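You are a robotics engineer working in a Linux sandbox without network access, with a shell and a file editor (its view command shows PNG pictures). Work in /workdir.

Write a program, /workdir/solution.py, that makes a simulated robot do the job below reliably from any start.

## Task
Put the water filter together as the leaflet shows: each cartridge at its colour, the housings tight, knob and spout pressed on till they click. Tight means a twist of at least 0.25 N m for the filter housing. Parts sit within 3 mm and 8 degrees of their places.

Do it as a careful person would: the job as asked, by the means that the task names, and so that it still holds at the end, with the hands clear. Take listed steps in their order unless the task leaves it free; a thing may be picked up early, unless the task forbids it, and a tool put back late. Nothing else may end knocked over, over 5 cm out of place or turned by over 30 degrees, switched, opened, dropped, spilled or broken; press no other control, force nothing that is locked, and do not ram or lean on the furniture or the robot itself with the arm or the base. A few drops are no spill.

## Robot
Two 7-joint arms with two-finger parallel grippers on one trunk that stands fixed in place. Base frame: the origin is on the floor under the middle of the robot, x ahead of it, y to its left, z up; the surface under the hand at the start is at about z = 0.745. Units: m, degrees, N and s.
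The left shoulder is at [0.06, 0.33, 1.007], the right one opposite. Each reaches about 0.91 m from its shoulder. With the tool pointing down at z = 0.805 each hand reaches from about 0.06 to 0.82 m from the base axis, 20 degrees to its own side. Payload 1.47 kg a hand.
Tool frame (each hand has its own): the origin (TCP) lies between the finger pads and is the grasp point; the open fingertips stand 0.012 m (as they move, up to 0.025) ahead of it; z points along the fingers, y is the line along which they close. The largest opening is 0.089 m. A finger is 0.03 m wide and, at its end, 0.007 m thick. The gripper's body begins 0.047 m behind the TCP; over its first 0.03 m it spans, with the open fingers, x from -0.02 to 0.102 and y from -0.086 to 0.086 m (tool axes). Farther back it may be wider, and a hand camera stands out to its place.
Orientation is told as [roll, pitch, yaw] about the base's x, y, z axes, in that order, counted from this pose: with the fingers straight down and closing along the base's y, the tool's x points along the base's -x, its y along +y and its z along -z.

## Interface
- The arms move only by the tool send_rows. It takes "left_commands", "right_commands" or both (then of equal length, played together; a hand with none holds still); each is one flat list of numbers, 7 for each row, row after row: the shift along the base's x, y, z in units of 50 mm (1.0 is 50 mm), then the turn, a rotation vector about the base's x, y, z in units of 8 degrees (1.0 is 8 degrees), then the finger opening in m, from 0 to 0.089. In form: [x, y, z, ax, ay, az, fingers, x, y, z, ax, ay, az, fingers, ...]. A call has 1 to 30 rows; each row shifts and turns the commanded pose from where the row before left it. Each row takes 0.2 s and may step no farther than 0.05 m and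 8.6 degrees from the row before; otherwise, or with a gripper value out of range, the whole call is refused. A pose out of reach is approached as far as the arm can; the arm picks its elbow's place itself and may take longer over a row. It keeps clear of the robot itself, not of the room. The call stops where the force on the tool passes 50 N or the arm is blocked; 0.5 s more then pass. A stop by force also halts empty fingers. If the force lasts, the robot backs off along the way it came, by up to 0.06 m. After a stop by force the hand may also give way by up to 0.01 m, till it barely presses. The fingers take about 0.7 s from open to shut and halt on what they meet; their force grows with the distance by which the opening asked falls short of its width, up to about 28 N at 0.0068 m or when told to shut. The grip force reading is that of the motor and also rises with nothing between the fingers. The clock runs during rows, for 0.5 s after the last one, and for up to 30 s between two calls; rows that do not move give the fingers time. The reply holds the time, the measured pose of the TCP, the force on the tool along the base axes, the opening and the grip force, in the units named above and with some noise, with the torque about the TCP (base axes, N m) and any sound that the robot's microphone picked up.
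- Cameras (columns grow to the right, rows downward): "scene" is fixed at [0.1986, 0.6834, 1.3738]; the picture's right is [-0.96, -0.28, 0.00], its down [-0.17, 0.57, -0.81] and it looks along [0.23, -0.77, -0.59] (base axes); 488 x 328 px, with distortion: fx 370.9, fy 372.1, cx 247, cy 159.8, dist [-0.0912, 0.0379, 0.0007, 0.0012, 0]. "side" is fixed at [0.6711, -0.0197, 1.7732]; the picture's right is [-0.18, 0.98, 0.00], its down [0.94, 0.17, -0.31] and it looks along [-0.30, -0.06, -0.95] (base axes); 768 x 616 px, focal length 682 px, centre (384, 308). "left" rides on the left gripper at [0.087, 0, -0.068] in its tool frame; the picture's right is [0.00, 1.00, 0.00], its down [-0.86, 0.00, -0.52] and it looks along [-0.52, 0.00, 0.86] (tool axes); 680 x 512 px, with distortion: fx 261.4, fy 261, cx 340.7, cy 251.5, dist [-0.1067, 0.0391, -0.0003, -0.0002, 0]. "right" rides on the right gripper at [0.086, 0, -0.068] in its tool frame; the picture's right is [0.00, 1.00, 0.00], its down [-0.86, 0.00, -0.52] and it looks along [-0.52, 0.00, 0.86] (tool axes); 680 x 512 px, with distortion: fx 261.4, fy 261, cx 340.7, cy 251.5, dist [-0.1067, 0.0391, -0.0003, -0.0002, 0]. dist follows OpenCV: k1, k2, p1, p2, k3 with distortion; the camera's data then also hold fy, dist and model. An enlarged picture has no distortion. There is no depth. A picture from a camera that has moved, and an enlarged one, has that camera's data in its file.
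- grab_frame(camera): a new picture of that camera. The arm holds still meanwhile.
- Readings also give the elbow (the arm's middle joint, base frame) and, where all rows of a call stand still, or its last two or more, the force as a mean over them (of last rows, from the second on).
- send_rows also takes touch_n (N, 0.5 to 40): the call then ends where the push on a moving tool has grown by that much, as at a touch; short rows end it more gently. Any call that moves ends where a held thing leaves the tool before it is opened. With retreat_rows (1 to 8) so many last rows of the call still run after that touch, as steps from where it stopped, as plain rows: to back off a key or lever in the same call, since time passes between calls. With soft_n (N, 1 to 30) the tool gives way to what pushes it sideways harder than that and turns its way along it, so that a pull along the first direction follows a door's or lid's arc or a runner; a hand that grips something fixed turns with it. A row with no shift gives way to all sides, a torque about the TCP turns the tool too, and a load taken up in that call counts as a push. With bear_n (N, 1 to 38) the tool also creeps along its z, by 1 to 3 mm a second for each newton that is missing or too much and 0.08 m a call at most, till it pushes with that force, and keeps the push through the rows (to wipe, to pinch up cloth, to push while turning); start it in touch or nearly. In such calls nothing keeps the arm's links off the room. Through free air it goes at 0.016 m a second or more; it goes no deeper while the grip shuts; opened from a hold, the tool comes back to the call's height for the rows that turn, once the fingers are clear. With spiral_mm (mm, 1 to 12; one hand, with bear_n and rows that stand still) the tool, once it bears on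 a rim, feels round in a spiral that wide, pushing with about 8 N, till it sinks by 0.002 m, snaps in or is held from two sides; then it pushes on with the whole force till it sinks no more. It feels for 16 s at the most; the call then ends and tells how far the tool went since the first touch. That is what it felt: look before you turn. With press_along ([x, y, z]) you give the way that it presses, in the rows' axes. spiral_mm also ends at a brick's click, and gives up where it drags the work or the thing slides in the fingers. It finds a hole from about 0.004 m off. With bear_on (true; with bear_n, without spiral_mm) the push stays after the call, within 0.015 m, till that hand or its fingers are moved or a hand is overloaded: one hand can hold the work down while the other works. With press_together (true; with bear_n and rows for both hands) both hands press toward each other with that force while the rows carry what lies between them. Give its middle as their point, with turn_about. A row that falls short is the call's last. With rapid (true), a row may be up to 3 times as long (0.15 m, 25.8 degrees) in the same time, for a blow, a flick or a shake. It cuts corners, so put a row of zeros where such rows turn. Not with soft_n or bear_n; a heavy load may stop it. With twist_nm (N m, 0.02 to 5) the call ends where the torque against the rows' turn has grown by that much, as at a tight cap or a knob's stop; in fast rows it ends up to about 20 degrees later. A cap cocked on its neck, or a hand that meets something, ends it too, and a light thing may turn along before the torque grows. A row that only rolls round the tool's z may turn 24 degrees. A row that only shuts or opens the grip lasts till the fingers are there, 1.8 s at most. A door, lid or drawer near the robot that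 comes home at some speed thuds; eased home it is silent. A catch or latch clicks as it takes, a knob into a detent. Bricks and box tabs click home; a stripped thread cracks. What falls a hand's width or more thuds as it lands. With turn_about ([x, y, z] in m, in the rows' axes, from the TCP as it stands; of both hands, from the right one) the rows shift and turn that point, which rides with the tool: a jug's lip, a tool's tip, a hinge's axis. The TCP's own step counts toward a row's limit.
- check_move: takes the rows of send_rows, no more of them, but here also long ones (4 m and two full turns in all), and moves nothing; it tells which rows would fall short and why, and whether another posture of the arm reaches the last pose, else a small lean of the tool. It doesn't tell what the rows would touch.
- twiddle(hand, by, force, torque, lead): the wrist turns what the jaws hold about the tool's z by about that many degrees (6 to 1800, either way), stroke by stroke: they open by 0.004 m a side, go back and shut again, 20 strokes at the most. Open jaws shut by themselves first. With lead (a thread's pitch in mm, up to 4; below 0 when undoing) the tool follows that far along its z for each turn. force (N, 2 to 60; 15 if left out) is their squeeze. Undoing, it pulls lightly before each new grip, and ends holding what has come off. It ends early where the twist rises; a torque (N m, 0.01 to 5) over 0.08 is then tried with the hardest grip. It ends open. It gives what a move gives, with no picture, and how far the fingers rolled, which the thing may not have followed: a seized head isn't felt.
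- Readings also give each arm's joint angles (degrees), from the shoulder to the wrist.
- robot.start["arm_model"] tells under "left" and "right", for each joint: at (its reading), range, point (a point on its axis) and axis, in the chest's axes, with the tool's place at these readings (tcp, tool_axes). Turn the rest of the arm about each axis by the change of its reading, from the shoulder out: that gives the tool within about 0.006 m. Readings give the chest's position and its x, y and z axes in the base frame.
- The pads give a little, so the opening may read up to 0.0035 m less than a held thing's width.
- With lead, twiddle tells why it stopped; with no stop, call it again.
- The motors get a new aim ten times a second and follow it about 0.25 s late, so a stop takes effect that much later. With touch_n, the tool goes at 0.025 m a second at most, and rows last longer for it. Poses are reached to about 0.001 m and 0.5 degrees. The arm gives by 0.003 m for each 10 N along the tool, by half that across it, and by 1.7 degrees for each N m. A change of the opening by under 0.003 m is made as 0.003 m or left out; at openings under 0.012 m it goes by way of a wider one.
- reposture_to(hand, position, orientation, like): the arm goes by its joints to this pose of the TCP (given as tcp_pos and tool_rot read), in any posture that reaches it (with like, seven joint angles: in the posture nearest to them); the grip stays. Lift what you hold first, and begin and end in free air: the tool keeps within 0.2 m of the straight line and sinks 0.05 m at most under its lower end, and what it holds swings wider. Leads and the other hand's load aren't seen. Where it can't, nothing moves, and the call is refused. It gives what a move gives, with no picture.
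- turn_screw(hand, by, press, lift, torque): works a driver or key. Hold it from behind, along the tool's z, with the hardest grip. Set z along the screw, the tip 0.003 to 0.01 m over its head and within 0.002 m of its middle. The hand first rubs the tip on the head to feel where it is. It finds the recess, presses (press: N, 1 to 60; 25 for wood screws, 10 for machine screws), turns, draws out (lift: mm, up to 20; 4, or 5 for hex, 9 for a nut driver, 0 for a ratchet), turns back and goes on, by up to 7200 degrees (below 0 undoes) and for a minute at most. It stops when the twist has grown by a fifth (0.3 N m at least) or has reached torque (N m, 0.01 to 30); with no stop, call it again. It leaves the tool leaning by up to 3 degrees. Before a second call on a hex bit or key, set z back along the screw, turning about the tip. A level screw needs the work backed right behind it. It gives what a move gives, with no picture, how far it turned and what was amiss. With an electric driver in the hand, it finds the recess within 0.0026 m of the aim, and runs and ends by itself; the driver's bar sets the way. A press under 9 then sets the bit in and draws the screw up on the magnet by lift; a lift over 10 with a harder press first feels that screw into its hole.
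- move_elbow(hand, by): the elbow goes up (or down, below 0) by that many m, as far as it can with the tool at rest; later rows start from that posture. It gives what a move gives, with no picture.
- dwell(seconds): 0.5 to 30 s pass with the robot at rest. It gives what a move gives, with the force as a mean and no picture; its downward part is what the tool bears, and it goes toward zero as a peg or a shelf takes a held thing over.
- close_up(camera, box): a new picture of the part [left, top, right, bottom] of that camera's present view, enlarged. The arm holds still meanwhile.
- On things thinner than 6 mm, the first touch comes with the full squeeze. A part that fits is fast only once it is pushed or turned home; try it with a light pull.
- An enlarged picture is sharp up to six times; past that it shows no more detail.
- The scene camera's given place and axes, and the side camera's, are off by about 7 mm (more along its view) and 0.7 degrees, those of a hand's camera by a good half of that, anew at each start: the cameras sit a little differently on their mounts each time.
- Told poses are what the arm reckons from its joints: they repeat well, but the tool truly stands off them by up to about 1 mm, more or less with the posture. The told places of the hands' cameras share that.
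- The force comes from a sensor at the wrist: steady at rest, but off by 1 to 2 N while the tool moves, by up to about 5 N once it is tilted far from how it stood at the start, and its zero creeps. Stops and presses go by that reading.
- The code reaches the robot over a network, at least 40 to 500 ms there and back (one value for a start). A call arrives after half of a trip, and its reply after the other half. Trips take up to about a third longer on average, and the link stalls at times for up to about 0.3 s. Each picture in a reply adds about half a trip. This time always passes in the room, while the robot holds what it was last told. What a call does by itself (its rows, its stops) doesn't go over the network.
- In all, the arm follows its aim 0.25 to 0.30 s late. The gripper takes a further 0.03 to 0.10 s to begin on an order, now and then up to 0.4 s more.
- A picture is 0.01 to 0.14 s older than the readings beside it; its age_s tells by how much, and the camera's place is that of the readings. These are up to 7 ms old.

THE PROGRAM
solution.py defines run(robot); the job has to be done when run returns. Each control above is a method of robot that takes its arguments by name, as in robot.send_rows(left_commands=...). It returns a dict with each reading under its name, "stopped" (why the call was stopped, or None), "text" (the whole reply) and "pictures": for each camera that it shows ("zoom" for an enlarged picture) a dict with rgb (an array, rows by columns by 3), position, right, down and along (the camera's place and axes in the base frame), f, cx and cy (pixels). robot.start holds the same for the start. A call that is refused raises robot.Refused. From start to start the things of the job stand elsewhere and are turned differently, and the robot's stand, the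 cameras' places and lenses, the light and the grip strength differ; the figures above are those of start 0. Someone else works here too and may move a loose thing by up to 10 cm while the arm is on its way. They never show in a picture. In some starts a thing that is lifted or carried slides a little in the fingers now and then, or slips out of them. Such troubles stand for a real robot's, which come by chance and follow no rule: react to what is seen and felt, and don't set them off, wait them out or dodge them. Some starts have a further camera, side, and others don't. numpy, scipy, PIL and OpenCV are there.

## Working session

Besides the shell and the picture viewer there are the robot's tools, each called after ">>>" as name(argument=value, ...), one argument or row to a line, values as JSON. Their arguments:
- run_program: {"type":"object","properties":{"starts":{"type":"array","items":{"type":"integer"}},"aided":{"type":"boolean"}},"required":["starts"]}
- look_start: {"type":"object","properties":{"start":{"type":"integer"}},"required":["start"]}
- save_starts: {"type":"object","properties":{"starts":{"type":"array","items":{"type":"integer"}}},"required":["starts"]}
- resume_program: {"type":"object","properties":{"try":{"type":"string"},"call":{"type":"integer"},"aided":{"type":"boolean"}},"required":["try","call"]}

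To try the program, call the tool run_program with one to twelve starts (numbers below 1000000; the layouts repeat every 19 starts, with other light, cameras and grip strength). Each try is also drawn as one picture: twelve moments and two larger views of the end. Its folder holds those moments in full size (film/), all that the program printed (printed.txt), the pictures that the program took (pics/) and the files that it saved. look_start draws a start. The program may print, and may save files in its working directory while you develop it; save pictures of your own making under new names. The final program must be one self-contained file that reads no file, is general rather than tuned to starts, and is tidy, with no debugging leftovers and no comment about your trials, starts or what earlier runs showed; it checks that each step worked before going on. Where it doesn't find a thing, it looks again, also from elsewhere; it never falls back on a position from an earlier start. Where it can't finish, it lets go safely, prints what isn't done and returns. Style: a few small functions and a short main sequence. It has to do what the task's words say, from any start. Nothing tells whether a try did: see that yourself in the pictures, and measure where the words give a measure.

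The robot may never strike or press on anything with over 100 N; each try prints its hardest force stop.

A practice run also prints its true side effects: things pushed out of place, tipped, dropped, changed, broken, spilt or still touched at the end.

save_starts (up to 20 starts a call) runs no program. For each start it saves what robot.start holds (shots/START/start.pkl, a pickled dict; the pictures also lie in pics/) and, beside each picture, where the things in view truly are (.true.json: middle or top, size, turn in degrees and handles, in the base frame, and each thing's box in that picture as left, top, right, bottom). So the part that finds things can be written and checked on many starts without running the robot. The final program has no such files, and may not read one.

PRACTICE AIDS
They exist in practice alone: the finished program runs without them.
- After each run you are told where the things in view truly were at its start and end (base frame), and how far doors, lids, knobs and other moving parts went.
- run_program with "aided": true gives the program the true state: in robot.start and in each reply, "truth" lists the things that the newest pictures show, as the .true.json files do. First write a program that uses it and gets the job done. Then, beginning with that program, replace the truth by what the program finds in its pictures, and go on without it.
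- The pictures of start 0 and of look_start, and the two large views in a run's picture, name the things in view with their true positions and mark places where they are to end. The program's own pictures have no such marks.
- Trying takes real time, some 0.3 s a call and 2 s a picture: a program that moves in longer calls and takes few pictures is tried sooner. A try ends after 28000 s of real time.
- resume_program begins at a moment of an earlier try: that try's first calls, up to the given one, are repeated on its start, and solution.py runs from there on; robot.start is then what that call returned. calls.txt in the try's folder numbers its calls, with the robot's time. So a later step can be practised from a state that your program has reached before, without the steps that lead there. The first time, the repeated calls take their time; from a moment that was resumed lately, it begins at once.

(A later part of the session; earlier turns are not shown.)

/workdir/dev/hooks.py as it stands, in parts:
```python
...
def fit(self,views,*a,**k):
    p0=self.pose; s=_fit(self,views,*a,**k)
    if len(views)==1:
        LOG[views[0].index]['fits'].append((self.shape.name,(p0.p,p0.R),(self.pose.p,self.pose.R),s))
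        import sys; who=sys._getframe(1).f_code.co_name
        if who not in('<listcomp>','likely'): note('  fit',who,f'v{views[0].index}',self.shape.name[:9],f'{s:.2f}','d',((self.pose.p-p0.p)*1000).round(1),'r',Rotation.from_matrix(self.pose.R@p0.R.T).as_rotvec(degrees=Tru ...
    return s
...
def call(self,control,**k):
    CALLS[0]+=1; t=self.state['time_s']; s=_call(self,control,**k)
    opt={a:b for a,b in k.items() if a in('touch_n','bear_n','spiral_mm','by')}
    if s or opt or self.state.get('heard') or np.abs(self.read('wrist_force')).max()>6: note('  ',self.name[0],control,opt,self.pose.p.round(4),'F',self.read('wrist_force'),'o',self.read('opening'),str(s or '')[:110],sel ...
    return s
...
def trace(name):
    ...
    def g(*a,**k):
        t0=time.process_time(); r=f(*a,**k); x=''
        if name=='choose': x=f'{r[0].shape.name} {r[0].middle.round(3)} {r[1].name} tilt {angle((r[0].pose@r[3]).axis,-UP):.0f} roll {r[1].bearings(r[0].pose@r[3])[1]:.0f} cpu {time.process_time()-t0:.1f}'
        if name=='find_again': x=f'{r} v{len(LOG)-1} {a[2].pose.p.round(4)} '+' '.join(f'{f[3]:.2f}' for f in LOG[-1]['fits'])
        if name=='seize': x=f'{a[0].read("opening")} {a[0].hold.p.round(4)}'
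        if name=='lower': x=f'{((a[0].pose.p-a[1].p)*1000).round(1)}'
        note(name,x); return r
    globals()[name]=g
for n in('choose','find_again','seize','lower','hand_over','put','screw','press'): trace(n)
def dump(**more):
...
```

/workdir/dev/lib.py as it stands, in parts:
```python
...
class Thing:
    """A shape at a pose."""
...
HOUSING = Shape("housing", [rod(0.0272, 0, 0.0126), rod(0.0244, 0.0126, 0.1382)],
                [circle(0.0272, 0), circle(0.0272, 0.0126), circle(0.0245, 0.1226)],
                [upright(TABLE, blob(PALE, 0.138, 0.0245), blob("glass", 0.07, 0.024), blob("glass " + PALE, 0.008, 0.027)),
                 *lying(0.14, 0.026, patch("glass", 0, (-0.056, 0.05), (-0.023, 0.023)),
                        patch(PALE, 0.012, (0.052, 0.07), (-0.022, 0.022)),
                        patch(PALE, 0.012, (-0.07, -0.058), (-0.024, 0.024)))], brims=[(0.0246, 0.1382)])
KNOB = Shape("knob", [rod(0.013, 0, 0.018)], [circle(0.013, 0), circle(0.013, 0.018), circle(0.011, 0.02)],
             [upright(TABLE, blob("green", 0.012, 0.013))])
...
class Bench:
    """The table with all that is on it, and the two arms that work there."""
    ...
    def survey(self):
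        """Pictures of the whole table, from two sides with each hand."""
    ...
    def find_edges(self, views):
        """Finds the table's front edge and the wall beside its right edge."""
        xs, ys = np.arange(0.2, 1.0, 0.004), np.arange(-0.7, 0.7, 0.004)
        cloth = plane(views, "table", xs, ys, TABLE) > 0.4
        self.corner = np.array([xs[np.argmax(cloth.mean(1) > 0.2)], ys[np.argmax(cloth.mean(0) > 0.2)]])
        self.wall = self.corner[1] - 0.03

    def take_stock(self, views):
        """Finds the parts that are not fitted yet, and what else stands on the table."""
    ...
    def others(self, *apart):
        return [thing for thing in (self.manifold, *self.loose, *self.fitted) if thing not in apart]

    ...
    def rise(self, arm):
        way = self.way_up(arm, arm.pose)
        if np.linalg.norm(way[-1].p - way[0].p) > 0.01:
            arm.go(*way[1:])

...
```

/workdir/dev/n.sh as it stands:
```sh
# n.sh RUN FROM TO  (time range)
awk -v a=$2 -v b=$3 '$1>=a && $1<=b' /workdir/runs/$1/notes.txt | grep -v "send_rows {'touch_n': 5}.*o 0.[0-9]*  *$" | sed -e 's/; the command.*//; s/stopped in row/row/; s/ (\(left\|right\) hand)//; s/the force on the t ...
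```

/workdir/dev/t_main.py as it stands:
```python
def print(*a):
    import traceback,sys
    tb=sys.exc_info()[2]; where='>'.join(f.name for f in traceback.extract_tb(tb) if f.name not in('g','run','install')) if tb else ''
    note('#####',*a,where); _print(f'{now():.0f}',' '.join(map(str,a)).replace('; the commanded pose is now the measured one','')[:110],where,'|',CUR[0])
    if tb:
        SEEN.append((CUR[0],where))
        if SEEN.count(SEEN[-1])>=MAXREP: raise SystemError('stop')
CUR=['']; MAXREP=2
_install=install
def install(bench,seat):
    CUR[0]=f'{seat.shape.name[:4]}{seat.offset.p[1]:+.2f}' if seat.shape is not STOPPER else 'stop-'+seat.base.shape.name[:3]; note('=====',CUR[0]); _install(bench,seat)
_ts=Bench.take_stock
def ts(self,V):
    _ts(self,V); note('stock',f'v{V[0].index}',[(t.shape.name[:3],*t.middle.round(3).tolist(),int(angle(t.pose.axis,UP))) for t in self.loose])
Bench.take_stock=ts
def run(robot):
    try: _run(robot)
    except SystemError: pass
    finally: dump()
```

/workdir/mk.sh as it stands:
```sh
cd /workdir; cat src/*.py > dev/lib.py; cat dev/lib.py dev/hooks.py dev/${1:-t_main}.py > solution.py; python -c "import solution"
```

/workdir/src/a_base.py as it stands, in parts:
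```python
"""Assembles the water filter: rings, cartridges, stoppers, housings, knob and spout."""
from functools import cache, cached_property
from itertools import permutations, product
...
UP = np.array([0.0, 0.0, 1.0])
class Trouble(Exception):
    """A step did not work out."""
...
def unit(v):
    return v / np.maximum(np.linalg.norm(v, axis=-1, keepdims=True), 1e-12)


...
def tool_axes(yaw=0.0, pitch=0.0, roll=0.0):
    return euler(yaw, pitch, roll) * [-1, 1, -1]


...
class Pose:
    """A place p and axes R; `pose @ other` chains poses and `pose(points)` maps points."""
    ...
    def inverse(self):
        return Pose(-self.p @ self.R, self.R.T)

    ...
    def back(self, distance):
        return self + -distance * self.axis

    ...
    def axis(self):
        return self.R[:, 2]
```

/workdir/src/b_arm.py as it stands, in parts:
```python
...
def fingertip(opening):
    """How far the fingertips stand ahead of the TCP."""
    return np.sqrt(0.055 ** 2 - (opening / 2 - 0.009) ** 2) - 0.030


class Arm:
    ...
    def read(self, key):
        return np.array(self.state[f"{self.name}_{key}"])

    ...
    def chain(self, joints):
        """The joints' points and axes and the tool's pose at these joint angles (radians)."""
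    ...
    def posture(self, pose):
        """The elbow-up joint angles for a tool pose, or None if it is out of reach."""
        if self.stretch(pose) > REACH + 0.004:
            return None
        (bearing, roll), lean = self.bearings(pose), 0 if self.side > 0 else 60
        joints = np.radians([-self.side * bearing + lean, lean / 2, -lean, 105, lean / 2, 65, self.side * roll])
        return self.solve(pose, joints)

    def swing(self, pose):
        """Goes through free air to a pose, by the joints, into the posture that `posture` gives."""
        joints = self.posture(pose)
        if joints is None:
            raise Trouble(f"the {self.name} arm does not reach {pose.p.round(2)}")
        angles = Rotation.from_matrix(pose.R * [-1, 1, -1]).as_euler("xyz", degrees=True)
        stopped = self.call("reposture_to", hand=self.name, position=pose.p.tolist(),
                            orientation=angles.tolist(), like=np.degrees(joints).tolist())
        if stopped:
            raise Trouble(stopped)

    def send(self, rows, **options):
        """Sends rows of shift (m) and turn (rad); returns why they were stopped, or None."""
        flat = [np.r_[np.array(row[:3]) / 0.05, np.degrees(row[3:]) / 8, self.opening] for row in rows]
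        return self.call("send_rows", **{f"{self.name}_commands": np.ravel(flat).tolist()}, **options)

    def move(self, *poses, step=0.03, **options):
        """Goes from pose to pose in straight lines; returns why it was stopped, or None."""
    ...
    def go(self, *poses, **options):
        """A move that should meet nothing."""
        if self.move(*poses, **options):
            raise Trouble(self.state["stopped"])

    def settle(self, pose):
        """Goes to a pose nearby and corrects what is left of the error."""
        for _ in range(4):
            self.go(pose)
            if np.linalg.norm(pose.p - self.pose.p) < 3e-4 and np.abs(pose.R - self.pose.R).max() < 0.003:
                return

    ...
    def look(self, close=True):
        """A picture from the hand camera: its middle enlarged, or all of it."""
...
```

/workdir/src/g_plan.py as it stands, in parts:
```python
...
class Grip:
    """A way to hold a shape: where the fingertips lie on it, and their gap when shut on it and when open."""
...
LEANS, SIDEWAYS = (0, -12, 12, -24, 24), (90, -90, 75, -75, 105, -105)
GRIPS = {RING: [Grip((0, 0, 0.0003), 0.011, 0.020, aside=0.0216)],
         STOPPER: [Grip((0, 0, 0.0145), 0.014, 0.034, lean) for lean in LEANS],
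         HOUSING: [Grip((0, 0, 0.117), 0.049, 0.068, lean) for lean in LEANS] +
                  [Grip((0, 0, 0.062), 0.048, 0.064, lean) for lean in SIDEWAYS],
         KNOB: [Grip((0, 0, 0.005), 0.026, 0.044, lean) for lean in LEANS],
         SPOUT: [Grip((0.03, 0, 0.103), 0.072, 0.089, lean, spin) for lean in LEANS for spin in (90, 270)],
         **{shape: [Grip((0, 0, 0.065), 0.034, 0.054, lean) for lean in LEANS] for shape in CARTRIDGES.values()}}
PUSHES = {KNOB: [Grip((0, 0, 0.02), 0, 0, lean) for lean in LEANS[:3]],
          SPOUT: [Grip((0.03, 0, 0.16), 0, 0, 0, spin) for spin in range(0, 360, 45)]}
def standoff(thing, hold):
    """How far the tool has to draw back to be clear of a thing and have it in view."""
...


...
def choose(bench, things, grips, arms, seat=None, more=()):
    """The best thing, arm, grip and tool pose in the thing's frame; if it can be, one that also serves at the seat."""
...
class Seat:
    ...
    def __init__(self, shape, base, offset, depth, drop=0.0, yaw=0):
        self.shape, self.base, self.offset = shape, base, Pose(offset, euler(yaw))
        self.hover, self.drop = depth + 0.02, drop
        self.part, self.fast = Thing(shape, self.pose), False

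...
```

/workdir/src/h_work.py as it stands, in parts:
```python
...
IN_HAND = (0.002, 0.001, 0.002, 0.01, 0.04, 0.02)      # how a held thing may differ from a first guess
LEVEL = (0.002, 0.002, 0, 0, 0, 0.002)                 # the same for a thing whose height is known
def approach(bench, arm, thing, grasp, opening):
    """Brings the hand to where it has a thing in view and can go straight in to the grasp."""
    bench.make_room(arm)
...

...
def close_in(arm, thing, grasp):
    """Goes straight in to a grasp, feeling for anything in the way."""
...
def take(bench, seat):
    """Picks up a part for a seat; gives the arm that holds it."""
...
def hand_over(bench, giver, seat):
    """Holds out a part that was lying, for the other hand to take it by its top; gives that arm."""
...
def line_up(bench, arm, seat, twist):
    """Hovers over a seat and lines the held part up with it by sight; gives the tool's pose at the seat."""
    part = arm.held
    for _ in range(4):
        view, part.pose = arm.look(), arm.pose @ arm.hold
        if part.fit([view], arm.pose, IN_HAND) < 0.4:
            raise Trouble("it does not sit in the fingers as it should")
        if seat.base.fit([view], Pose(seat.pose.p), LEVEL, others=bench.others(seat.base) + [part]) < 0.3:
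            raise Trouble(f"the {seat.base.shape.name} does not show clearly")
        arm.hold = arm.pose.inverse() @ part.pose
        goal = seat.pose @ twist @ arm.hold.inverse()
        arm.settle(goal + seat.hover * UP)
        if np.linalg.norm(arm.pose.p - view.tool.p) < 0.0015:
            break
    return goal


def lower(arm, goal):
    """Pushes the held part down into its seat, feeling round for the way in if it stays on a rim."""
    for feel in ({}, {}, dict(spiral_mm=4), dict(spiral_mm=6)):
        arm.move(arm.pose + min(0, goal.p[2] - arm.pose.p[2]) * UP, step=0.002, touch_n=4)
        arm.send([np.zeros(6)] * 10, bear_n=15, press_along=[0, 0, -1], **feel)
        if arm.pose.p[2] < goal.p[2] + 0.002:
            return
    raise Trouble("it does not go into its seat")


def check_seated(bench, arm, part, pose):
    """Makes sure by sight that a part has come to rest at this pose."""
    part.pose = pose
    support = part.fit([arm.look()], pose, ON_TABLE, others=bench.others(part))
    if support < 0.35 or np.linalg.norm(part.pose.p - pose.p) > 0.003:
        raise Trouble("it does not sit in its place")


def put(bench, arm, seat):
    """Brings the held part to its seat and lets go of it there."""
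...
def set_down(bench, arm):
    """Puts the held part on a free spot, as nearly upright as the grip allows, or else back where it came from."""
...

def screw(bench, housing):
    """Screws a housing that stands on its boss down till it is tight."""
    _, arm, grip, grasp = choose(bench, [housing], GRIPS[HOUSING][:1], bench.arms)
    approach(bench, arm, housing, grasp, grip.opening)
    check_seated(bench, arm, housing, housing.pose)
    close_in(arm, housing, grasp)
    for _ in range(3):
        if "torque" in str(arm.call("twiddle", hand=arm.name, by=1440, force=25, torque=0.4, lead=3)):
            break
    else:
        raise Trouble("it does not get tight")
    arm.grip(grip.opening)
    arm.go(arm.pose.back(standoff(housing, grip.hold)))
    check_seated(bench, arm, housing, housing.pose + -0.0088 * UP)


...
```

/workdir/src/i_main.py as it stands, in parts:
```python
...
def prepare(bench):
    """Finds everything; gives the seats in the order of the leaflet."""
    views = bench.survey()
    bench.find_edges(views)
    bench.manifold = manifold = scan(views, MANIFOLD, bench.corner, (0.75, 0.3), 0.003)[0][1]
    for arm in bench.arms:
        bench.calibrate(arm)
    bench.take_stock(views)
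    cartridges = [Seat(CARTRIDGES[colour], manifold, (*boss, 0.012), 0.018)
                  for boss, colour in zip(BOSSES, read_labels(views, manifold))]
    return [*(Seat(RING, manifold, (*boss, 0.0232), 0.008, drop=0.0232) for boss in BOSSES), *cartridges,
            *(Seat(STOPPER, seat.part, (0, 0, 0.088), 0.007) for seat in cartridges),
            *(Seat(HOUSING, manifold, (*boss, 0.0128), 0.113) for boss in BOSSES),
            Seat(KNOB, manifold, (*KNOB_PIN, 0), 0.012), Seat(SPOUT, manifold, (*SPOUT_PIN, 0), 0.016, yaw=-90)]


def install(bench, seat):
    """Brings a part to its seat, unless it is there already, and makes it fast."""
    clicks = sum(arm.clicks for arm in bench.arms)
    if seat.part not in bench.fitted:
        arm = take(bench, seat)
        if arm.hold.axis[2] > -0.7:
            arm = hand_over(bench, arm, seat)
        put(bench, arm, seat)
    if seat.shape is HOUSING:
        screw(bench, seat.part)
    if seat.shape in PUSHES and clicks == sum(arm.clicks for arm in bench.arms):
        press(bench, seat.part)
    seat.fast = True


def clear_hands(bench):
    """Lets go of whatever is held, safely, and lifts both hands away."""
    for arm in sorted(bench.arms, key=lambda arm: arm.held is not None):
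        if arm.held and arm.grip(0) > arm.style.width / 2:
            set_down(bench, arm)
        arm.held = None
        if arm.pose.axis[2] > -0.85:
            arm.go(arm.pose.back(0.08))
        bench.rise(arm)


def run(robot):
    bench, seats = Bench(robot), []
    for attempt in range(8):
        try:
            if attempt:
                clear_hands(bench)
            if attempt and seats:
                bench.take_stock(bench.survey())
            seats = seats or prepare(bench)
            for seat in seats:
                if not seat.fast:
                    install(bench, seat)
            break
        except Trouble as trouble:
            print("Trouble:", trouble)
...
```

```bash
cd /workdir && python - <<'E'
import re
def sub(f,a,b):
    t=open(f).read(); assert t.count(a)==1,(f,a,t.count(a)); open(f,'w').write(t.replace(a,b))
sub('src/b_arm.py','''    def swing(self, pose):
        """Goes through free air to a pose, by the joints, into the posture that `posture` gives."""
        joints = self.posture(pose)
        if joints is None:
            raise Trouble(f"the {self.name} arm does not reach {pose.p.round(2)}")
        angles = Rotation.from_matrix(pose.R * [-1, 1, -1]).as_euler("xyz", degrees=True)
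        stopped = self.call("reposture_to", hand=self.name, position=pose.p.tolist(),
                            orientation=angles.tolist(), like=np.degrees(joints).tolist())
        if stopped:
            raise Trouble(stopped)
''','''    def swing(self, pose, joints=None, splits=2):
        """Goes through free air to a pose, by the joints; in stages, if the whole way is refused."""
        joints = self.posture(pose) if joints is None else joints
        if joints is None:
            raise Trouble(f"the {self.name} arm does not reach {pose.p.round(2)}")
        angles = Rotation.from_matrix(pose.R * [-1, 1, -1]).as_euler("xyz", degrees=True)
        try:
            self.call("reposture_to", hand=self.name, position=pose.p.tolist(),
                      orientation=angles.tolist(), like=np.degrees(joints).tolist())
        except Trouble:
            if not splits:
                raise
            halfway = (joints + np.radians(self.read("joint angles"))) / 2
            self.swing(Pose((self.pose.p + pose.p) / 2, self.chain(halfway)[2].R), halfway, splits - 1)
            self.swing(pose, joints, splits - 1)
        if self.state["stopped"]:
            raise Trouble(self.state["stopped"])
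''')
sub('src/g_plan.py','''PUSHES = {KNOB: [Grip((0, 0, 0.02), 0, 0, lean) for lean in LEANS[:3]],''','''PUSHES = {KNOB: [Grip((0, 0, 0.02), 0, 0)],''')
sub('src/h_work.py','''        view, part.pose = arm.look(), arm.pose @ arm.hold
        if part.fit([view], arm.pose, IN_HAND) < 0.4:
            raise Trouble("it does not sit in the fingers as it should")
        if seat.base.fit([view], Pose(seat.pose.p), LEVEL, others=bench.others(seat.base) + [part]) < 0.3:
            raise Trouble(f"the {seat.base.shape.name} does not show clearly")
        arm.hold = arm.pose.inverse() @ part.pose
        goal = seat.pose @ twist @ arm.hold.inverse()
''','''        view, part.pose, base = arm.look(), arm.pose @ arm.hold, Thing(seat.base.shape, seat.base.pose)
        if part.fit([view], arm.pose, IN_HAND) < 0.4:
            raise Trouble("it does not sit in the fingers as it should")
        if base.fit([view], Pose(seat.pose.p), LEVEL, others=bench.others(seat.base) + [part]) < 0.3:
            raise Trouble(f"the {base.shape.name} does not show clearly")
        arm.hold = arm.pose.inverse() @ part.pose
        goal = base.pose @ seat.offset @ twist @ arm.hold.inverse()
''')
sub('src/h_work.py','''        if arm.pose.p[2] < goal.p[2] + 0.002:
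            return
''','''        if abs(arm.read("opening") - arm.style.width) > 0.004:
            raise Trouble("it has left the fingers")
        if arm.pose.p[2] < goal.p[2] + 0.002:
            return
''')
sub('src/h_work.py','np.linalg.norm(part.pose.p - pose.p) > 0.003','np.linalg.norm(part.pose.p - pose.p) > 0.0045')
t=open('src/h_work.py').read()
i=t.index('def screw(')
t=t[:i]+'''def touch_top(arm, pose):
    """Feels for the top of a part with the shut fingertips; gives how far it stands above this pose of the tool."""
    arm.grip(0)
    arm.settle(pose + 0.012 * UP)
    arm.move(pose + -0.004 * UP, step=0.001, touch_n=3)
    return arm.pose.p[2] - pose.p[2]


def screw(bench, seat):
    """Screws a housing that stands on its boss down till it is tight."""
    housing, home = seat.part, seat.pose + -0.0088 * UP
    _, arm, grip, grasp = choose(bench, [housing], GRIPS[HOUSING][:1], bench.arms)
    approach(bench, arm, housing, grasp, grip.opening)
    check_seated(bench, arm, housing, Pose((*home.p[:2], housing.pose.p[2]), housing.pose.R))
    housing.pose.p = (housing.pose.p + (*home.p[:2], housing.pose.p[2])) / 2
    close_in(arm, housing, grasp)
    for _ in range(3):
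        if "torque" in str(arm.call("twiddle", hand=arm.name, by=1440, force=25, torque=0.4, lead=3)):
            break
    else:
        raise Trouble("it does not get tight")
    housing.pose.p[2] = home.p[2]
    arm.grip(grip.opening)
    arm.go(arm.pose.back(standoff(housing, grip.hold)))
    excess = touch_top(arm, Pose(home((0, 0, HOUSING.length + fingertip(0))), arm.pose.R))
    arm.go(arm.pose + 0.03 * UP)
    if abs(excess) > 0.003:
        raise Trouble("it is tight, but not all the way down")


def press(bench, seat):
    """Pushes a part home with the shut fingertips, toward its foot and harder and harder, till it clicks."""
    part = seat.part
    _, arm, grip, grasp = choose(bench, [part], PUSHES[part.shape], bench.arms)
    approach(bench, arm, part, grasp, 0)
    check_seated(bench, arm, part, seat.pose)
    pose, tare = part.pose @ grasp, arm.read("wrist_force")
    line, shift = unit(pose.back(-fingertip(0)).p - part.pose.p), np.zeros(3)
    touch_top(arm, pose)
    while not arm.clicks and not arm.state["stopped"] == "limit" and arm.pose.p[2] > pose.p[2] - 0.006:
        push = arm.read("wrist_force") - tare
        if np.linalg.norm(push) > 46:
            break
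        step = 3e-4 * (push - (push @ line) * line) - 0.0012 * line
        if arm.send([np.r_[step, 0, 0, 0], np.zeros(6)]):
            break
        shift += step
    if not arm.state["stopped"]:
        arm.send([np.r_[-shift / 4, 0, 0, 0]] * 4)
    arm.go(pose + 0.04 * UP)
    if not arm.clicks:
        raise Trouble("it does not click")
'''
t=t.replace(' and not arm.state["stopped"] == "limit"','')
open('src/h_work.py','w').write(t)
sub('src/i_main.py','''    views = bench.survey()
    bench.find_edges(views)
''','''    right = bench.arms[1]
    bench.rise(right)
    right.swing(Pose(right.pose.p, tool_axes(-90)))      # turns the elbow away from the wall
    views = bench.survey()
    bench.find_edges(views)
''')
t=open('src/i_main.py').read()
i=t.index('def install(')
t=t[:i]+'''def install(bench, seat):
    """Brings a part to its seat, unless it is there already, and makes it fast."""
    if seat.part not in bench.fitted:
        arm = take(bench, seat)
        if arm.hold.axis[2] > -0.7:
            arm = hand_over(bench, arm, seat)
        put(bench, arm, seat)
    if seat.shape is HOUSING:
        screw(bench, seat)
    if seat.shape in PUSHES and not any(arm.clicks for arm in bench.arms):
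        press(bench, seat)


def clear_hands(bench):
    """Lets go of whatever is held, safely, and lifts both hands away."""
    for arm in sorted(bench.arms, key=lambda arm: arm.held is not None):
        if arm.held and arm.grip(0) > arm.style.width / 2:
            set_down(bench, arm)
        arm.held = None
        if arm.pose.axis[2] > -0.85:
            arm.go(arm.pose.back(0.08))
        bench.rise(arm)


def insist(bench, name, step, *arguments):
    """Does a step; after trouble, frees the hands, looks at the table anew and tries again."""
    for attempt in range(6):
        try:
            if attempt:
                clear_hands(bench)
            if attempt and bench.loose:
                bench.take_stock(bench.survey())
            return step(bench, *arguments)
        except Trouble as trouble:
            print(f"Trouble with the {name}: {trouble}")
    raise Trouble(f"the {name} and all that comes after it")


def run(robot):
    bench = Bench(robot)
    try:
        for seat in insist(bench, "first look", prepare):
            for arm in bench.arms:
                arm.clicks = 0
            insist(bench, seat.shape.name, install, seat)
    except Trouble as trouble:
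        print("Not done:", trouble)
    for _ in range(3):
        with suppress(Trouble):
            return clear_hands(bench)
'''
t=t.replace('if attempt and bench.loose:','if attempt and len(bench.clutter):')
open('src/i_main.py','w').write(t)
sub('src/a_base.py','from functools','from contextlib import suppress\nfrom functools')
sub('src/g_plan.py','self.part, self.fast = Thing(shape, self.pose), False','self.part = Thing(shape, self.pose)')
sub('dev/hooks.py',"""        if name=='lower':""","""        if name=='touch_top': x=f'{r*1000:.1f}'
        if name=='lower':""")
sub('dev/hooks.py',"'screw','press')","'screw','press','touch_top')")
sub('dev/t_main.py',"if f.name not in('g','run','install')","if f.name not in('g','run','install','insist')")
sub('dev/t_main.py',"CUR=['']; MAXREP=2","CUR=['']; MAXREP=3")
E
sh mk.sh
```

```text
(no output)
```

>>> run_program(
  starts=[39,42,44,46,47,51,52,55,56],
)

```text
start 39: the program ran to its end; ended at 13 s after 7 calls; force stops 0; side effects: pressed on back door frame with the arm or base; picture: runs/024_start39/film.png
truly, at the start (base frame, m): seal ring middle [0.435, 0.148, 0.758], turned -1.0 degrees; sediment cartridge middle [0.666, 0.189, 0.792], turned -19.0 degrees; cartridge stopper middle [0.522, 0.366, 0.757], turned 63.0 degrees; seal ring middle [0.433, 0.061, 0.758], turned -1.0 degrees; carbon cartridge middle [0.559, 0.269, 0.792], turned 19.0 degrees; cartridge stopper middle [0.738, 0.265, 0.757], turned -8.0 degrees; seal ring middle [0.431, -0.026, 0.758], turned -1.0 degrees; ceramic cartridge middle [0.466, 0.243, 0.792], turned -128.0 degrees; cartridge stopper middle [0.683, 0.08, 0.757], turned 53.0 degrees; filter housing middle [0.752, -0.243, 0.771], turned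 -129.0 degrees; filter housing middle [0.656, -0.266, 0.771], turned 76.0 degrees; filter housing middle [0.493, -0.254, 0.771], turned -6.0 degrees; swan spout middle [0.677, -0.065, 0.835], turned -78.0 degrees; tap knob middle [0.456, -0.13, 0.755], turned -68.0 degrees; seal rest middle [0.433, 0.061, 0.75], turned -91.0 degrees; spout stand middle [0.674, -0.05, 0.759], turned -78.0 degrees
truly, at the end (base frame, m): seal ring middle [0.435, 0.148, 0.758], turned -1.0 degrees; sediment cartridge middle [0.666, 0.189, 0.792], turned -19.0 degrees; cartridge stopper middle [0.522, 0.366, 0.757], turned 63.0 degrees; seal ring middle [0.433, 0.061, 0.758], turned -1.0 degrees; carbon cartridge middle [0.559, 0.269, 0.792], turned 19.0 degrees; cartridge stopper middle [0.738, 0.265, 0.757], turned -8.0 degrees; seal ring middle [0.431, -0.026, 0.758], turned -1.0 degrees; ceramic cartridge middle [0.466, 0.243, 0.792], turned -128.0 degrees; cartridge stopper middle [0.683, 0.08, 0.757], turned 53.0 degrees; filter housing middle [0.752, -0.243, 0.771], turned -129.0 degrees; filter housing middle [0.656, -0.266, 0.771], turned 76.0 degrees; filter housing middle [0.493, -0.254, 0.771], turned -6.0 degrees; swan spout middle [0.677, -0.065, 0.835], turned -78.0 degrees; tap knob middle [0.456, -0.13, 0.755], turned -68.0 degrees; seal rest middle [0.433, 0.061, 0.75], turned -91.0 degrees; ribbed roller middle [0.455, 0.51, 0.765], turned -90.0 degrees
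3 Trouble with the first look: stopped (right hand): the arm was blocked (forearm on something outside) prepare>swing | 
9 Trouble with the first look: stopped (right hand): the arm was blocked (forearm on something outside) prepare>swing | 
13 Trouble with the first look: stopped (right hand): the arm was blocked (forearm on something outside) prepare>swing |

start 42: the program ran to its end; ended at 1214 s after 571 calls; force stops 0; side effects: none; picture: runs/024_start42/film.png
truly, at the start (base frame, m): seal ring middle [0.463, 0.125, 0.758], turned 5.0 degrees; sediment cartridge middle [0.71, 0.21, 0.792], turned 28.0 degrees; cartridge stopper middle [0.663, 0.318, 0.757], turned 34.0 degrees; seal ring middle [0.471, 0.039, 0.758], turned 5.0 degrees; carbon cartridge middle [0.781, 0.29, 0.792], turned 46.0 degrees; cartridge stopper middle [0.465, 0.29, 0.757], turned 179.0 degrees; seal ring middle [0.479, -0.048, 0.758], turned 5.0 degrees; ceramic cartridge middle [0.591, 0.227, 0.792], turned 132.0 degrees; cartridge stopper middle [0.717, 0.025, 0.757], turned -109.0 degrees; filter housing middle [0.8, -0.282, 0.771], turned 87.0 degrees; filter housing middle [0.562, -0.314, 0.771], turned 79.0 degrees; filter housing middle [0.665, -0.227, 0.815], turned -1.0 degrees; swan spout middle [0.693, -0.142, 0.835], turned -118.0 degrees; tap knob middle [0.485, -0.156, 0.755], turned -140.0 degrees; brown studded roller middle [0.465, 0.535, 0.76], turned -90.0 degrees; red studded roller middle [0.47, 0.61, 0.76], turned -90.0 degrees
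truly, at the end (base frame, m): seal ring middle [0.575, 0.12, 0.777], turned 2.0 degrees; sediment cartridge middle [0.575, 0.12, 0.834], turned 23.0 degrees; cartridge stopper middle [0.575, -0.05, 0.888], turned -5.0 degrees; seal ring middle [0.574, 0.035, 0.777], turned 14.0 degrees; carbon cartridge middle [0.575, 0.035, 0.834], turned 26.0 degrees; cartridge stopper middle [0.575, 0.12, 0.888], turned 169.0 degrees; seal ring middle [0.575, -0.05, 0.777], turned 12.0 degrees; ceramic cartridge middle [0.575, -0.05, 0.834], turned 122.0 degrees; cartridge stopper middle [0.575, 0.035, 0.887], turned -119.0 degrees; filter housing middle [0.575, -0.05, 0.85], turned 46.0 degrees; filter housing middle [0.575, 0.035, 0.85], turned 68.0 degrees; filter housing middle [0.575, 0.12, 0.85], turned -14.0 degrees; swan spout middle [0.693, -0.142, 0.835], turned -118.0 degrees; tap knob middle [0.485, -0.156, 0.755], turned -140.0 degrees; seal rest middle [0.471, 0.039, 0.75], turned -85.0 degrees; spout stand middle [0.7, -0.129, 0.759], turned -118.0 degrees
1071 Trouble with the housing: it is tight, but not all the way down screw | hous-0.09
1144 Trouble with the housing: it is tight, but not all the way down screw | hous-0.09
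1214 Trouble with the housing: it is tight, but not all the way down screw | hous-0.09

start 44: the program ran to its end; ended at 799 s after 426 calls; force stops 0; side effects: none; picture: runs/024_start44/film.png
truly, at the start (base frame, m): seal ring middle [0.389, 0.089, 0.758], turned -2.0 degrees; sediment cartridge middle [0.67, 0.104, 0.792], turned 178.0 degrees; cartridge stopper middle [0.389, 0.269, 0.757], turned -85.0 degrees; seal ring middle [0.386, 0.002, 0.758], turned -2.0 degrees; carbon cartridge middle [0.622, 0.207, 0.792], turned -94.0 degrees; cartridge stopper middle [0.541, 0.347, 0.757], turned 72.0 degrees; seal ring middle [0.383, -0.085, 0.758], turned -2.0 degrees; ceramic cartridge middle [0.523, 0.241, 0.792], turned -120.0 degrees; cartridge stopper middle [0.424, 0.203, 0.757], turned -93.0 degrees; filter housing middle [0.696, -0.31, 0.771], turned -25.0 degrees; filter housing middle [0.433, -0.335, 0.771], turned 119.0 degrees; filter housing middle [0.571, -0.263, 0.815], turned 24.0 degrees; swan spout middle [0.606, -0.099, 0.835], turned -90.0 degrees; tap knob middle [0.461, -0.154, 0.755], turned -104.0 degrees; seal rest middle [0.386, 0.002, 0.75], turned -92.0 degrees; spout stand middle [0.607, -0.084, 0.759], turned -90.0 degrees
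truly, at the end (base frame, m): seal ring middle [0.526, 0.12, 0.777], turned 6.0 degrees; sediment cartridge middle [0.525, 0.12, 0.834], turned 177.0 degrees; cartridge stopper middle [0.525, 0.12, 0.887], turned -95.0 degrees; seal ring middle [0.525, 0.035, 0.777], turned -13.0 degrees; carbon cartridge middle [0.525, 0.035, 0.834], turned -114.0 degrees; cartridge stopper middle [0.526, -0.05, 0.888], turned 53.0 degrees; seal ring middle [0.525, -0.05, 0.777], turned -18.0 degrees; ceramic cartridge middle [0.525, -0.05, 0.834], turned -150.0 degrees; cartridge stopper middle [0.525, 0.035, 0.888], turned -113.0 degrees; filter housing middle [0.696, -0.31, 0.771], turned -25.0 degrees; filter housing middle [0.433, -0.335, 0.771], turned 119.0 degrees; filter housing middle [0.525, 0.12, 0.85], turned 51.0 degrees; swan spout middle [0.606, -0.099, 0.835], turned -90.0 degrees; tap knob middle [0.461, -0.154, 0.755], turned -104.0 degrees; seal rest middle [0.386, 0.002, 0.75], turned -92.0 degrees; spout stand middle [0.607, -0.084, 0.759], turned -90.0 degrees
661 Trouble with the housing: it is tight, but not all the way down screw | hous+0.09
730 Trouble with the housing: it is tight, but not all the way down screw | hous+0.09
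799 Trouble with the housing: it is tight, but not all the way down screw | hous+0.09

start 46: the program ran to its end; ended at 904 s after 452 calls; force stops 0; side effects: none; picture: runs/024_start46/film.png
truly, at the start (base frame, m): seal ring middle [0.406, 0.135, 0.758], turned -5.0 degrees; sediment cartridge middle [0.666, 0.225, 0.792], turned 140.0 degrees; cartridge stopper middle [0.634, 0.155, 0.757], turned -107.0 degrees; seal ring middle [0.398, 0.049, 0.758], turned -5.0 degrees; carbon cartridge middle [0.554, 0.319, 0.792], turned -155.0 degrees; cartridge stopper middle [0.467, 0.268, 0.757], turned -94.0 degrees; seal ring middle [0.389, -0.038, 0.758], turned -5.0 degrees; ceramic cartridge middle [0.374, 0.264, 0.792], turned 18.0 degrees; cartridge stopper middle [0.617, 0.328, 0.757], turned -97.0 degrees; filter housing middle [0.687, -0.292, 0.771], turned 0.0 degrees; filter housing middle [0.555, -0.333, 0.771], turned 78.0 degrees; filter housing middle [0.501, -0.206, 0.771], turned -89.0 degrees; swan spout middle [0.636, -0.025, 0.835], turned -101.0 degrees; tap knob middle [0.395, -0.133, 0.755], turned -122.0 degrees; seal rest middle [0.398, 0.049, 0.75], turned -95.0 degrees; spout stand middle [0.639, -0.01, 0.759], turned -101.0 degrees
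truly, at the end (base frame, m): seal ring middle [0.525, -0.049, 0.777], turned -29.0 degrees; sediment cartridge middle [0.525, 0.12, 0.834], turned 130.0 degrees; cartridge stopper middle [0.526, 0.035, 0.887], turned -117.0 degrees; seal ring middle [0.524, 0.12, 0.777], turned 2.0 degrees; carbon cartridge middle [0.525, 0.035, 0.834], turned -176.0 degrees; cartridge stopper middle [0.525, 0.12, 0.887], turned -103.0 degrees; seal ring middle [0.525, 0.036, 0.777], turned -4.0 degrees; ceramic cartridge middle [0.525, -0.05, 0.834], turned -12.0 degrees; cartridge stopper middle [0.525, -0.05, 0.888], turned -133.0 degrees; filter housing middle [0.687, -0.292, 0.771], turned 0.0 degrees; filter housing middle [0.525, 0.12, 0.85], turned -147.0 degrees; filter housing middle [0.501, -0.206, 0.771], turned -89.0 degrees; swan spout middle [0.636, -0.025, 0.835], turned -101.0 degrees; tap knob middle [0.395, -0.133, 0.755], turned -122.0 degrees; seal rest middle [0.397, 0.049, 0.75], turned -95.0 degrees; spout stand middle [0.639, -0.01, 0.759], turned -101.0 degrees
468 Trouble with the stopper: stopped in row 10 (left hand): the held thing left the tool take>rise>go | stop-cer
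754 Trouble with the housing: it is tight, but not all the way down screw | hous+0.09
830 Trouble with the housing: it is tight, but not all the way down screw | hous+0.09
903 Trouble with the housing: it is tight, but not all the way down screw | hous+0.09

start 47: the program ran to its end; ended at 7 s after 4 calls; force stops 0; side effects: none; picture: runs/024_start47/film.png
truly, at the start (base frame, m): seal ring middle [0.394, 0.177, 0.758], turned 5.0 degrees; sediment cartridge middle [0.678, 0.288, 0.792], turned 4.0 degrees; cartridge stopper middle [0.611, 0.151, 0.757], turned -123.0 degrees; seal ring middle [0.401, 0.09, 0.758], turned 5.0 degrees; carbon cartridge middle [0.522, 0.299, 0.792], turned -158.0 degrees; cartridge stopper middle [0.587, 0.361, 0.757], turned -38.0 degrees; seal ring middle [0.409, 0.004, 0.758], turned 5.0 degrees; ceramic cartridge middle [0.598, 0.276, 0.792], turned -106.0 degrees; cartridge stopper middle [0.686, 0.182, 0.757], turned -43.0 degrees; filter housing middle [0.689, -0.229, 0.771], turned 75.0 degrees; filter housing middle [0.599, -0.325, 0.771], turned 127.0 degrees; filter housing middle [0.5, -0.208, 0.771], turned 93.0 degrees; swan spout middle [0.654, -0.12, 0.835], turned -99.0 degrees; tap knob middle [0.417, -0.129, 0.755], turned 125.0 degrees; brown studded roller middle [0.415, 0.585, 0.76], turned -90.0 degrees; red studded roller middle [0.42, 0.66, 0.76], turned -90.0 degrees
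truly, at the end (base frame, m): seal ring middle [0.394, 0.177, 0.758], turned 5.0 degrees; sediment cartridge middle [0.678, 0.288, 0.792], turned 4.0 degrees; cartridge stopper middle [0.611, 0.151, 0.757], turned -123.0 degrees; seal ring middle [0.401, 0.09, 0.758], turned 5.0 degrees; carbon cartridge middle [0.522, 0.299, 0.792], turned -158.0 degrees; cartridge stopper middle [0.587, 0.361, 0.757], turned -38.0 degrees; seal ring middle [0.409, 0.004, 0.758], turned 5.0 degrees; ceramic cartridge middle [0.598, 0.276, 0.792], turned -106.0 degrees; cartridge stopper middle [0.686, 0.182, 0.757], turned -43.0 degrees; filter housing middle [0.689, -0.229, 0.771], turned 75.0 degrees; filter housing middle [0.599, -0.325, 0.771], turned 127.0 degrees; filter housing middle [0.5, -0.208, 0.771], turned 93.0 degrees; swan spout middle [0.654, -0.12, 0.835], turned -99.0 degrees; tap knob middle [0.417, -0.129, 0.755], turned 125.0 degrees; brown studded roller middle [0.415, 0.585, 0.76], turned -90.0 degrees; ribbed roller middle [0.405, 0.51, 0.765], turned -90.0 degrees
3 Trouble with the first look: stopped (right hand): the arm was blocked (forearm on something outside) prepare>swing | 
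5 Trouble with the first look: stopped (right hand): the arm was blocked (forearm on something outside) prepare>swing | 
6 Trouble with the first look: stopped (right hand): the arm was blocked (forearm on something outside) prepare>swing |

start 51: the program ran to its end; ended at 1205 s after 546 calls; force stops 0; side effects: none; picture: runs/024_start51/film.png
truly, at the start (base frame, m): seal ring middle [0.414, 0.13, 0.758], turned -7.0 degrees; sediment cartridge middle [0.714, 0.266, 0.792], turned -13.0 degrees; cartridge stopper middle [0.675, 0.192, 0.757], turned 157.0 degrees; seal ring middle [0.403, 0.044, 0.758], turned -7.0 degrees; carbon cartridge middle [0.608, 0.348, 0.792], turned 112.0 degrees; cartridge stopper middle [0.478, 0.299, 0.757], turned -30.0 degrees; seal ring middle [0.392, -0.043, 0.758], turned -7.0 degrees; ceramic cartridge middle [0.548, 0.285, 0.792], turned -15.0 degrees; cartridge stopper middle [0.432, 0.229, 0.757], turned -124.0 degrees; filter housing middle [0.562, -0.174, 0.771], turned -118.0 degrees; filter housing middle [0.63, -0.295, 0.771], turned 123.0 degrees; filter housing middle [0.422, -0.181, 0.771], turned 63.0 degrees; swan spout middle [0.635, -0.004, 0.835], turned -110.0 degrees; tap knob middle [0.35, -0.133, 0.755], turned -153.0 degrees; brown studded roller middle [0.415, 0.585, 0.76], turned -90.0 degrees; red studded roller middle [0.42, 0.66, 0.76], turned -90.0 degrees
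truly, at the end (base frame, m): seal ring middle [0.525, 0.171, 0.777], turned 3.0 degrees; sediment cartridge middle [0.525, 0.17, 0.834], turned -24.0 degrees; cartridge stopper middle [0.525, 0.17, 0.888], turned 146.0 degrees; seal ring middle [0.525, 0.086, 0.777], turned -25.0 degrees; carbon cartridge middle [0.525, 0.085, 0.834], turned -8.0 degrees; cartridge stopper middle [0.525, 0.085, 0.887], turned -59.0 degrees; seal ring middle [0.526, 0.0, 0.777], turned -3.0 degrees; ceramic cartridge middle [0.525, 0.0, 0.834], turned -45.0 degrees; cartridge stopper middle [0.526, 0.0, 0.887], turned -165.0 degrees; filter housing middle [0.525, 0.085, 0.85], turned 155.0 degrees; filter housing middle [0.63, -0.295, 0.771], turned 123.0 degrees; filter housing middle [0.525, 0.17, 0.85], turned 27.0 degrees; swan spout middle [0.635, -0.004, 0.835], turned -110.0 degrees; tap knob middle [0.35, -0.133, 0.755], turned -153.0 degrees; seal rest middle [0.404, 0.045, 0.75], turned -97.0 degrees; spout stand middle [0.641, 0.011, 0.759], turned -110.0 degrees
741 Trouble with the housing: it is tight, but not all the way down screw | hous+0.09
1038 Trouble with the housing: it is tight, but not all the way down screw | hous+0.00
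1130 Trouble with the housing: it is tight, but not all the way down screw | hous+0.00
1204 Trouble with the housing: it is tight, but not all the way down screw | hous+0.00

start 52: the program ran to its end; ended at 355 s after 186 calls; force stops 0; side effects: none; picture: runs/024_start52/film.png
truly, at the start (base frame, m): seal ring middle [0.399, 0.067, 0.758], turned -1.0 degrees; sediment cartridge middle [0.652, 0.172, 0.792], turned -146.0 degrees; cartridge stopper middle [0.38, 0.375, 0.757], turned 149.0 degrees; seal ring middle [0.397, -0.02, 0.758], turned -1.0 degrees; carbon cartridge middle [0.459, 0.38, 0.792], turned -58.0 degrees; cartridge stopper middle [0.662, 0.284, 0.757], turned -114.0 degrees; seal ring middle [0.395, -0.107, 0.758], turned -1.0 degrees; ceramic cartridge middle [0.5, 0.271, 0.792], turned -146.0 degrees; cartridge stopper middle [0.667, 0.448, 0.757], turned 87.0 degrees; filter housing middle [0.709, -0.207, 0.771], turned -180.0 degrees; filter housing middle [0.538, -0.336, 0.771], turned 88.0 degrees; filter housing middle [0.551, -0.223, 0.771], turned 118.0 degrees; swan spout middle [0.648, 0.017, 0.835], turned -67.0 degrees; tap knob middle [0.474, -0.135, 0.755], turned 53.0 degrees; seal rest middle [0.397, -0.02, 0.75], turned -91.0 degrees; spout stand middle [0.643, 0.031, 0.759], turned -67.0 degrees
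truly, at the end (base frame, m): seal ring middle [0.348, 0.068, 0.749], turned 147.0 degrees; sediment cartridge middle [0.652, 0.172, 0.792], turned -146.0 degrees; cartridge stopper middle [0.38, 0.375, 0.757], turned 149.0 degrees; seal ring middle [0.397, -0.019, 0.758], turned -1.0 degrees; carbon cartridge middle [0.459, 0.38, 0.792], turned -58.0 degrees; cartridge stopper middle [0.662, 0.284, 0.757], turned -114.0 degrees; seal ring middle [0.524, 0.17, 0.777], turned 25.0 degrees; ceramic cartridge middle [0.5, 0.271, 0.792], turned -146.0 degrees; cartridge stopper middle [0.667, 0.448, 0.757], turned 87.0 degrees; filter housing middle [0.709, -0.207, 0.771], turned -180.0 degrees; filter housing middle [0.538, -0.336, 0.771], turned 88.0 degrees; filter housing middle [0.551, -0.223, 0.771], turned 118.0 degrees; swan spout middle [0.648, 0.017, 0.835], turned -67.0 degrees; tap knob middle [0.474, -0.135, 0.755], turned 53.0 degrees; seal rest middle [0.397, -0.019, 0.75], turned -91.0 degrees; spout stand middle [0.643, 0.031, 0.759], turned -67.0 degrees
3 Trouble with the first look: stopped (right hand): the arm was blocked (forearm on something outside) prepare>swing | 
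8 Trouble with the first look: stopped (right hand): the arm was blocked (forearm on something outside) prepare>swing | 
193 Trouble with the ring: stopped in row 12 (right hand): the held thing left the tool take>rise>go | ring+0.00
244 Trouble with the ring: the fingers did not close on it take>seize | ring+0.00
299 Trouble with the ring: the fingers did not close on it take>seize | ring+0.00
355 Trouble with the ring: the fingers did not close on it take>seize | ring+0.00

start 55: the program ran to its end; ended at 948 s after 468 calls; force stops 0; side effects: none; picture: runs/024_start55/film.png
truly, at the start (base frame, m): seal ring middle [0.332, 0.021, 0.758], turned 5.0 degrees; sediment cartridge middle [0.426, 0.111, 0.792], turned 154.0 degrees; cartridge stopper middle [0.558, -0.135, 0.757], turned 156.0 degrees; seal ring middle [0.34, -0.066, 0.758], turned 5.0 degrees; carbon cartridge middle [0.523, 0.276, 0.792], turned -30.0 degrees; cartridge stopper middle [0.41, 0.192, 0.757], turned 128.0 degrees; seal ring middle [0.348, -0.153, 0.758], turned 5.0 degrees; ceramic cartridge middle [0.338, 0.111, 0.792], turned 156.0 degrees; cartridge stopper middle [0.563, 0.02, 0.757], turned 32.0 degrees; filter housing middle [0.666, -0.358, 0.771], turned 90.0 degrees; filter housing middle [0.502, -0.439, 0.771], turned 45.0 degrees; filter housing middle [0.435, -0.298, 0.771], turned -74.0 degrees; swan spout middle [0.55, -0.24, 0.835], turned -90.0 degrees; tap knob middle [0.327, -0.314, 0.755], turned 19.0 degrees; spout stand middle [0.55, -0.225, 0.759], turned -90.0 degrees; seal rest middle [0.34, -0.066, 0.75], turned -85.0 degrees
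truly, at the end (base frame, m): seal ring middle [0.425, -0.149, 0.777], turned -80.0 degrees; sediment cartridge middle [0.425, 0.02, 0.834], turned 145.0 degrees; cartridge stopper middle [0.426, -0.15, 0.887], turned -114.0 degrees; seal ring middle [0.425, 0.021, 0.777], turned -5.0 degrees; carbon cartridge middle [0.425, -0.065, 0.834], turned -69.0 degrees; cartridge stopper middle [0.426, 0.02, 0.887], turned 109.0 degrees; seal ring middle [0.425, -0.065, 0.777], turned -52.0 degrees; ceramic cartridge middle [0.425, -0.15, 0.834], turned 126.0 degrees; cartridge stopper middle [0.426, -0.065, 0.887], turned 33.0 degrees; filter housing middle [0.425, 0.02, 0.85], turned -164.0 degrees; filter housing middle [0.502, -0.439, 0.771], turned 45.0 degrees; filter housing middle [0.435, -0.298, 0.771], turned -74.0 degrees; swan spout middle [0.55, -0.24, 0.835], turned -90.0 degrees; tap knob middle [0.327, -0.314, 0.755], turned 19.0 degrees; seal rest middle [0.335, -0.064, 0.75], turned -86.0 degrees; leaflet middle [0.718, -0.063, 0.878], turned -86.0 degrees
786 Trouble with the housing: it is tight, but not all the way down screw | hous+0.09
867 Trouble with the housing: it is tight, but not all the way down screw | hous+0.09
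948 Trouble with the housing: it is tight, but not all the way down screw | hous+0.09

start 56: the program ran to its end; ended at 5 s after 3 calls; force stops 0; side effects: none; picture: runs/024_start56/film.png
truly, at the start (base frame, m): seal ring middle [0.46, 0.167, 0.758], turned -3.0 degrees; sediment cartridge middle [0.761, 0.246, 0.792], turned -72.0 degrees; cartridge stopper middle [0.449, 0.384, 0.757], turned 98.0 degrees; seal ring middle [0.456, 0.081, 0.758], turned -3.0 degrees; carbon cartridge middle [0.655, 0.331, 0.792], turned 64.0 degrees; cartridge stopper middle [0.816, 0.371, 0.757], turned -77.0 degrees; seal ring middle [0.453, -0.006, 0.758], turned -3.0 degrees; ceramic cartridge middle [0.633, 0.256, 0.792], turned -156.0 degrees; cartridge stopper middle [0.707, 0.087, 0.757], turned -157.0 degrees; filter housing middle [0.644, -0.162, 0.815], turned -25.0 degrees; filter housing middle [0.616, -0.254, 0.771], turned -79.0 degrees; filter housing middle [0.482, -0.263, 0.771], turned 0.0 degrees; swan spout middle [0.678, -0.068, 0.835], turned -103.0 degrees; tap knob middle [0.427, -0.097, 0.755], turned 99.0 degrees; seal rest middle [0.456, 0.081, 0.75], turned -93.0 degrees; spout stand middle [0.681, -0.053, 0.759], turned -103.0 degrees
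truly, at the end (base frame, m): seal ring middle [0.46, 0.167, 0.758], turned -3.0 degrees; sediment cartridge middle [0.761, 0.246, 0.792], turned -72.0 degrees; cartridge stopper middle [0.449, 0.384, 0.757], turned 98.0 degrees; seal ring middle [0.456, 0.081, 0.758], turned -3.0 degrees; carbon cartridge middle [0.655, 0.331, 0.792], turned 64.0 degrees; cartridge stopper middle [0.816, 0.371, 0.757], turned -77.0 degrees; seal ring middle [0.453, -0.006, 0.758], turned -3.0 degrees; ceramic cartridge middle [0.633, 0.256, 0.792], turned -156.0 degrees; cartridge stopper middle [0.707, 0.087, 0.757], turned -157.0 degrees; filter housing middle [0.644, -0.162, 0.815], turned -25.0 degrees; filter housing middle [0.616, -0.254, 0.771], turned -79.0 degrees; filter housing middle [0.482, -0.263, 0.771], turned 0.0 degrees; swan spout middle [0.678, -0.068, 0.835], turned -103.0 degrees; tap knob middle [0.427, -0.097, 0.755], turned 99.0 degrees; seal rest middle [0.456, 0.081, 0.75], turned -93.0 degrees; spout stand middle [0.681, -0.053, 0.759], turned -103.0 degrees
1 Trouble with the first look: stopped (right hand): the arm was blocked prepare>swing | 
3 Trouble with the first look: stopped (right hand): the arm was blocked (forearm on something outside) prepare>swing | 
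5 Trouble with the first look: stopped (right hand): the arm was blocked (forearm on something outside) prepare>swing |
```

```bash
cd /workdir; for s in 42 44 46 51 55; do echo -n "$s: "; grep -E "touch_top|twiddle" runs/024_start$s/notes.txt | sed -E 's/.*touch_top /T=/; s/.* ([lr]) twiddle [^[]*\[ *[^ ]+ +[^ ]+ +([0-9.]+) *\].*/\1 z\2/' | tr '\n' ' '; echo; done; sh dev/n.sh 024_start44 560 662 | tail -12; for s in 39 47 52 56; do head -1 runs/024_start$s/notes.txt | cut -c1-100; done
```

```text
42: l z0.9225 T=2.6 l z0.9228 l z0.9234 T=2.7 r z0.9191 T=3.3 r z0.9189 T=3.0 r z0.9186 T=3.4 
44: l z0.9203 l z0.9206 T=3.3 l z0.9181 T=3.1 l z0.9188 T=3.1 
46: l z0.922 l z0.9214 T=3.6 l z0.9195 T=3.4 l z0.9187 T=3.3 
51: l z0.9219 l z0.9209 T=3.3 l z0.9192 T=2.9 l z0.9219 l z0.9217 T=3.2 l z0.9186 T=3.1 l z0.9187 T=3.1 
55: l z0.9212 l z0.9211 T=3.4 l z0.9194 T=3.4 l z0.9192 T=3.5 
628 c342 l twiddle {'by': 1440} [0.5248 0.1203 0.9203] F [-0.4 -0.2 -0.4] o 0.0724 
650 c343 l twiddle {'by': 1440} [0.5248 0.1201 0.9206] F [-0.2 -0.2 -0.5] o 0.0716 the twist at the wrist rose to the torque asked for 
660 c351 l {'touch_n': 3} [0.5246 0.1194 0.9448] F [-0.5 -0.2 -0.2] o 0.0 row 11: TOUCH
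660 c351 touch_top 3.3
661 c352 ##### Trouble with the housing: it is tight, but not all the way down screw
3 c2    r reposture_to {} [ 0.4014 -0.172   1.029 ] F [ 0.3 -0.2  0. ] o 0.0888 stopped (right hand)
3 c2    r reposture_to {} [ 0.3958 -0.1672  1.0586] F [0.2 0.3 0. ] o 0.0888 stopped (right hand): t
3 c2    r reposture_to {} [ 0.4202 -0.1569  1.0478] F [-0.1  0.   0.3] o 0.0888 stopped (right hand)
1 c1    r reposture_to {} [ 0.4217 -0.1783  1.0557] F [-0.3  0.  -0.2] o 0.0889 stopped (right hand)
```

>>> save_starts(
  starts=[39,47,52,56],
)

```text
shots/39: start.pkl, pics/000_scene.true.json, pics/000_right.true.json, pics/000_left.true.json, pics/000_side.true.json
shots/47: start.pkl, pics/000_scene.true.json, pics/000_right.true.json, pics/000_left.true.json, pics/000_side.true.json
shots/52: start.pkl, pics/000_scene.true.json, pics/000_right.true.json, pics/000_left.true.json, pics/000_side.true.json
shots/56: start.pkl, pics/000_scene.true.json, pics/000_right.true.json, pics/000_left.true.json, pics/000_side.true.json
```

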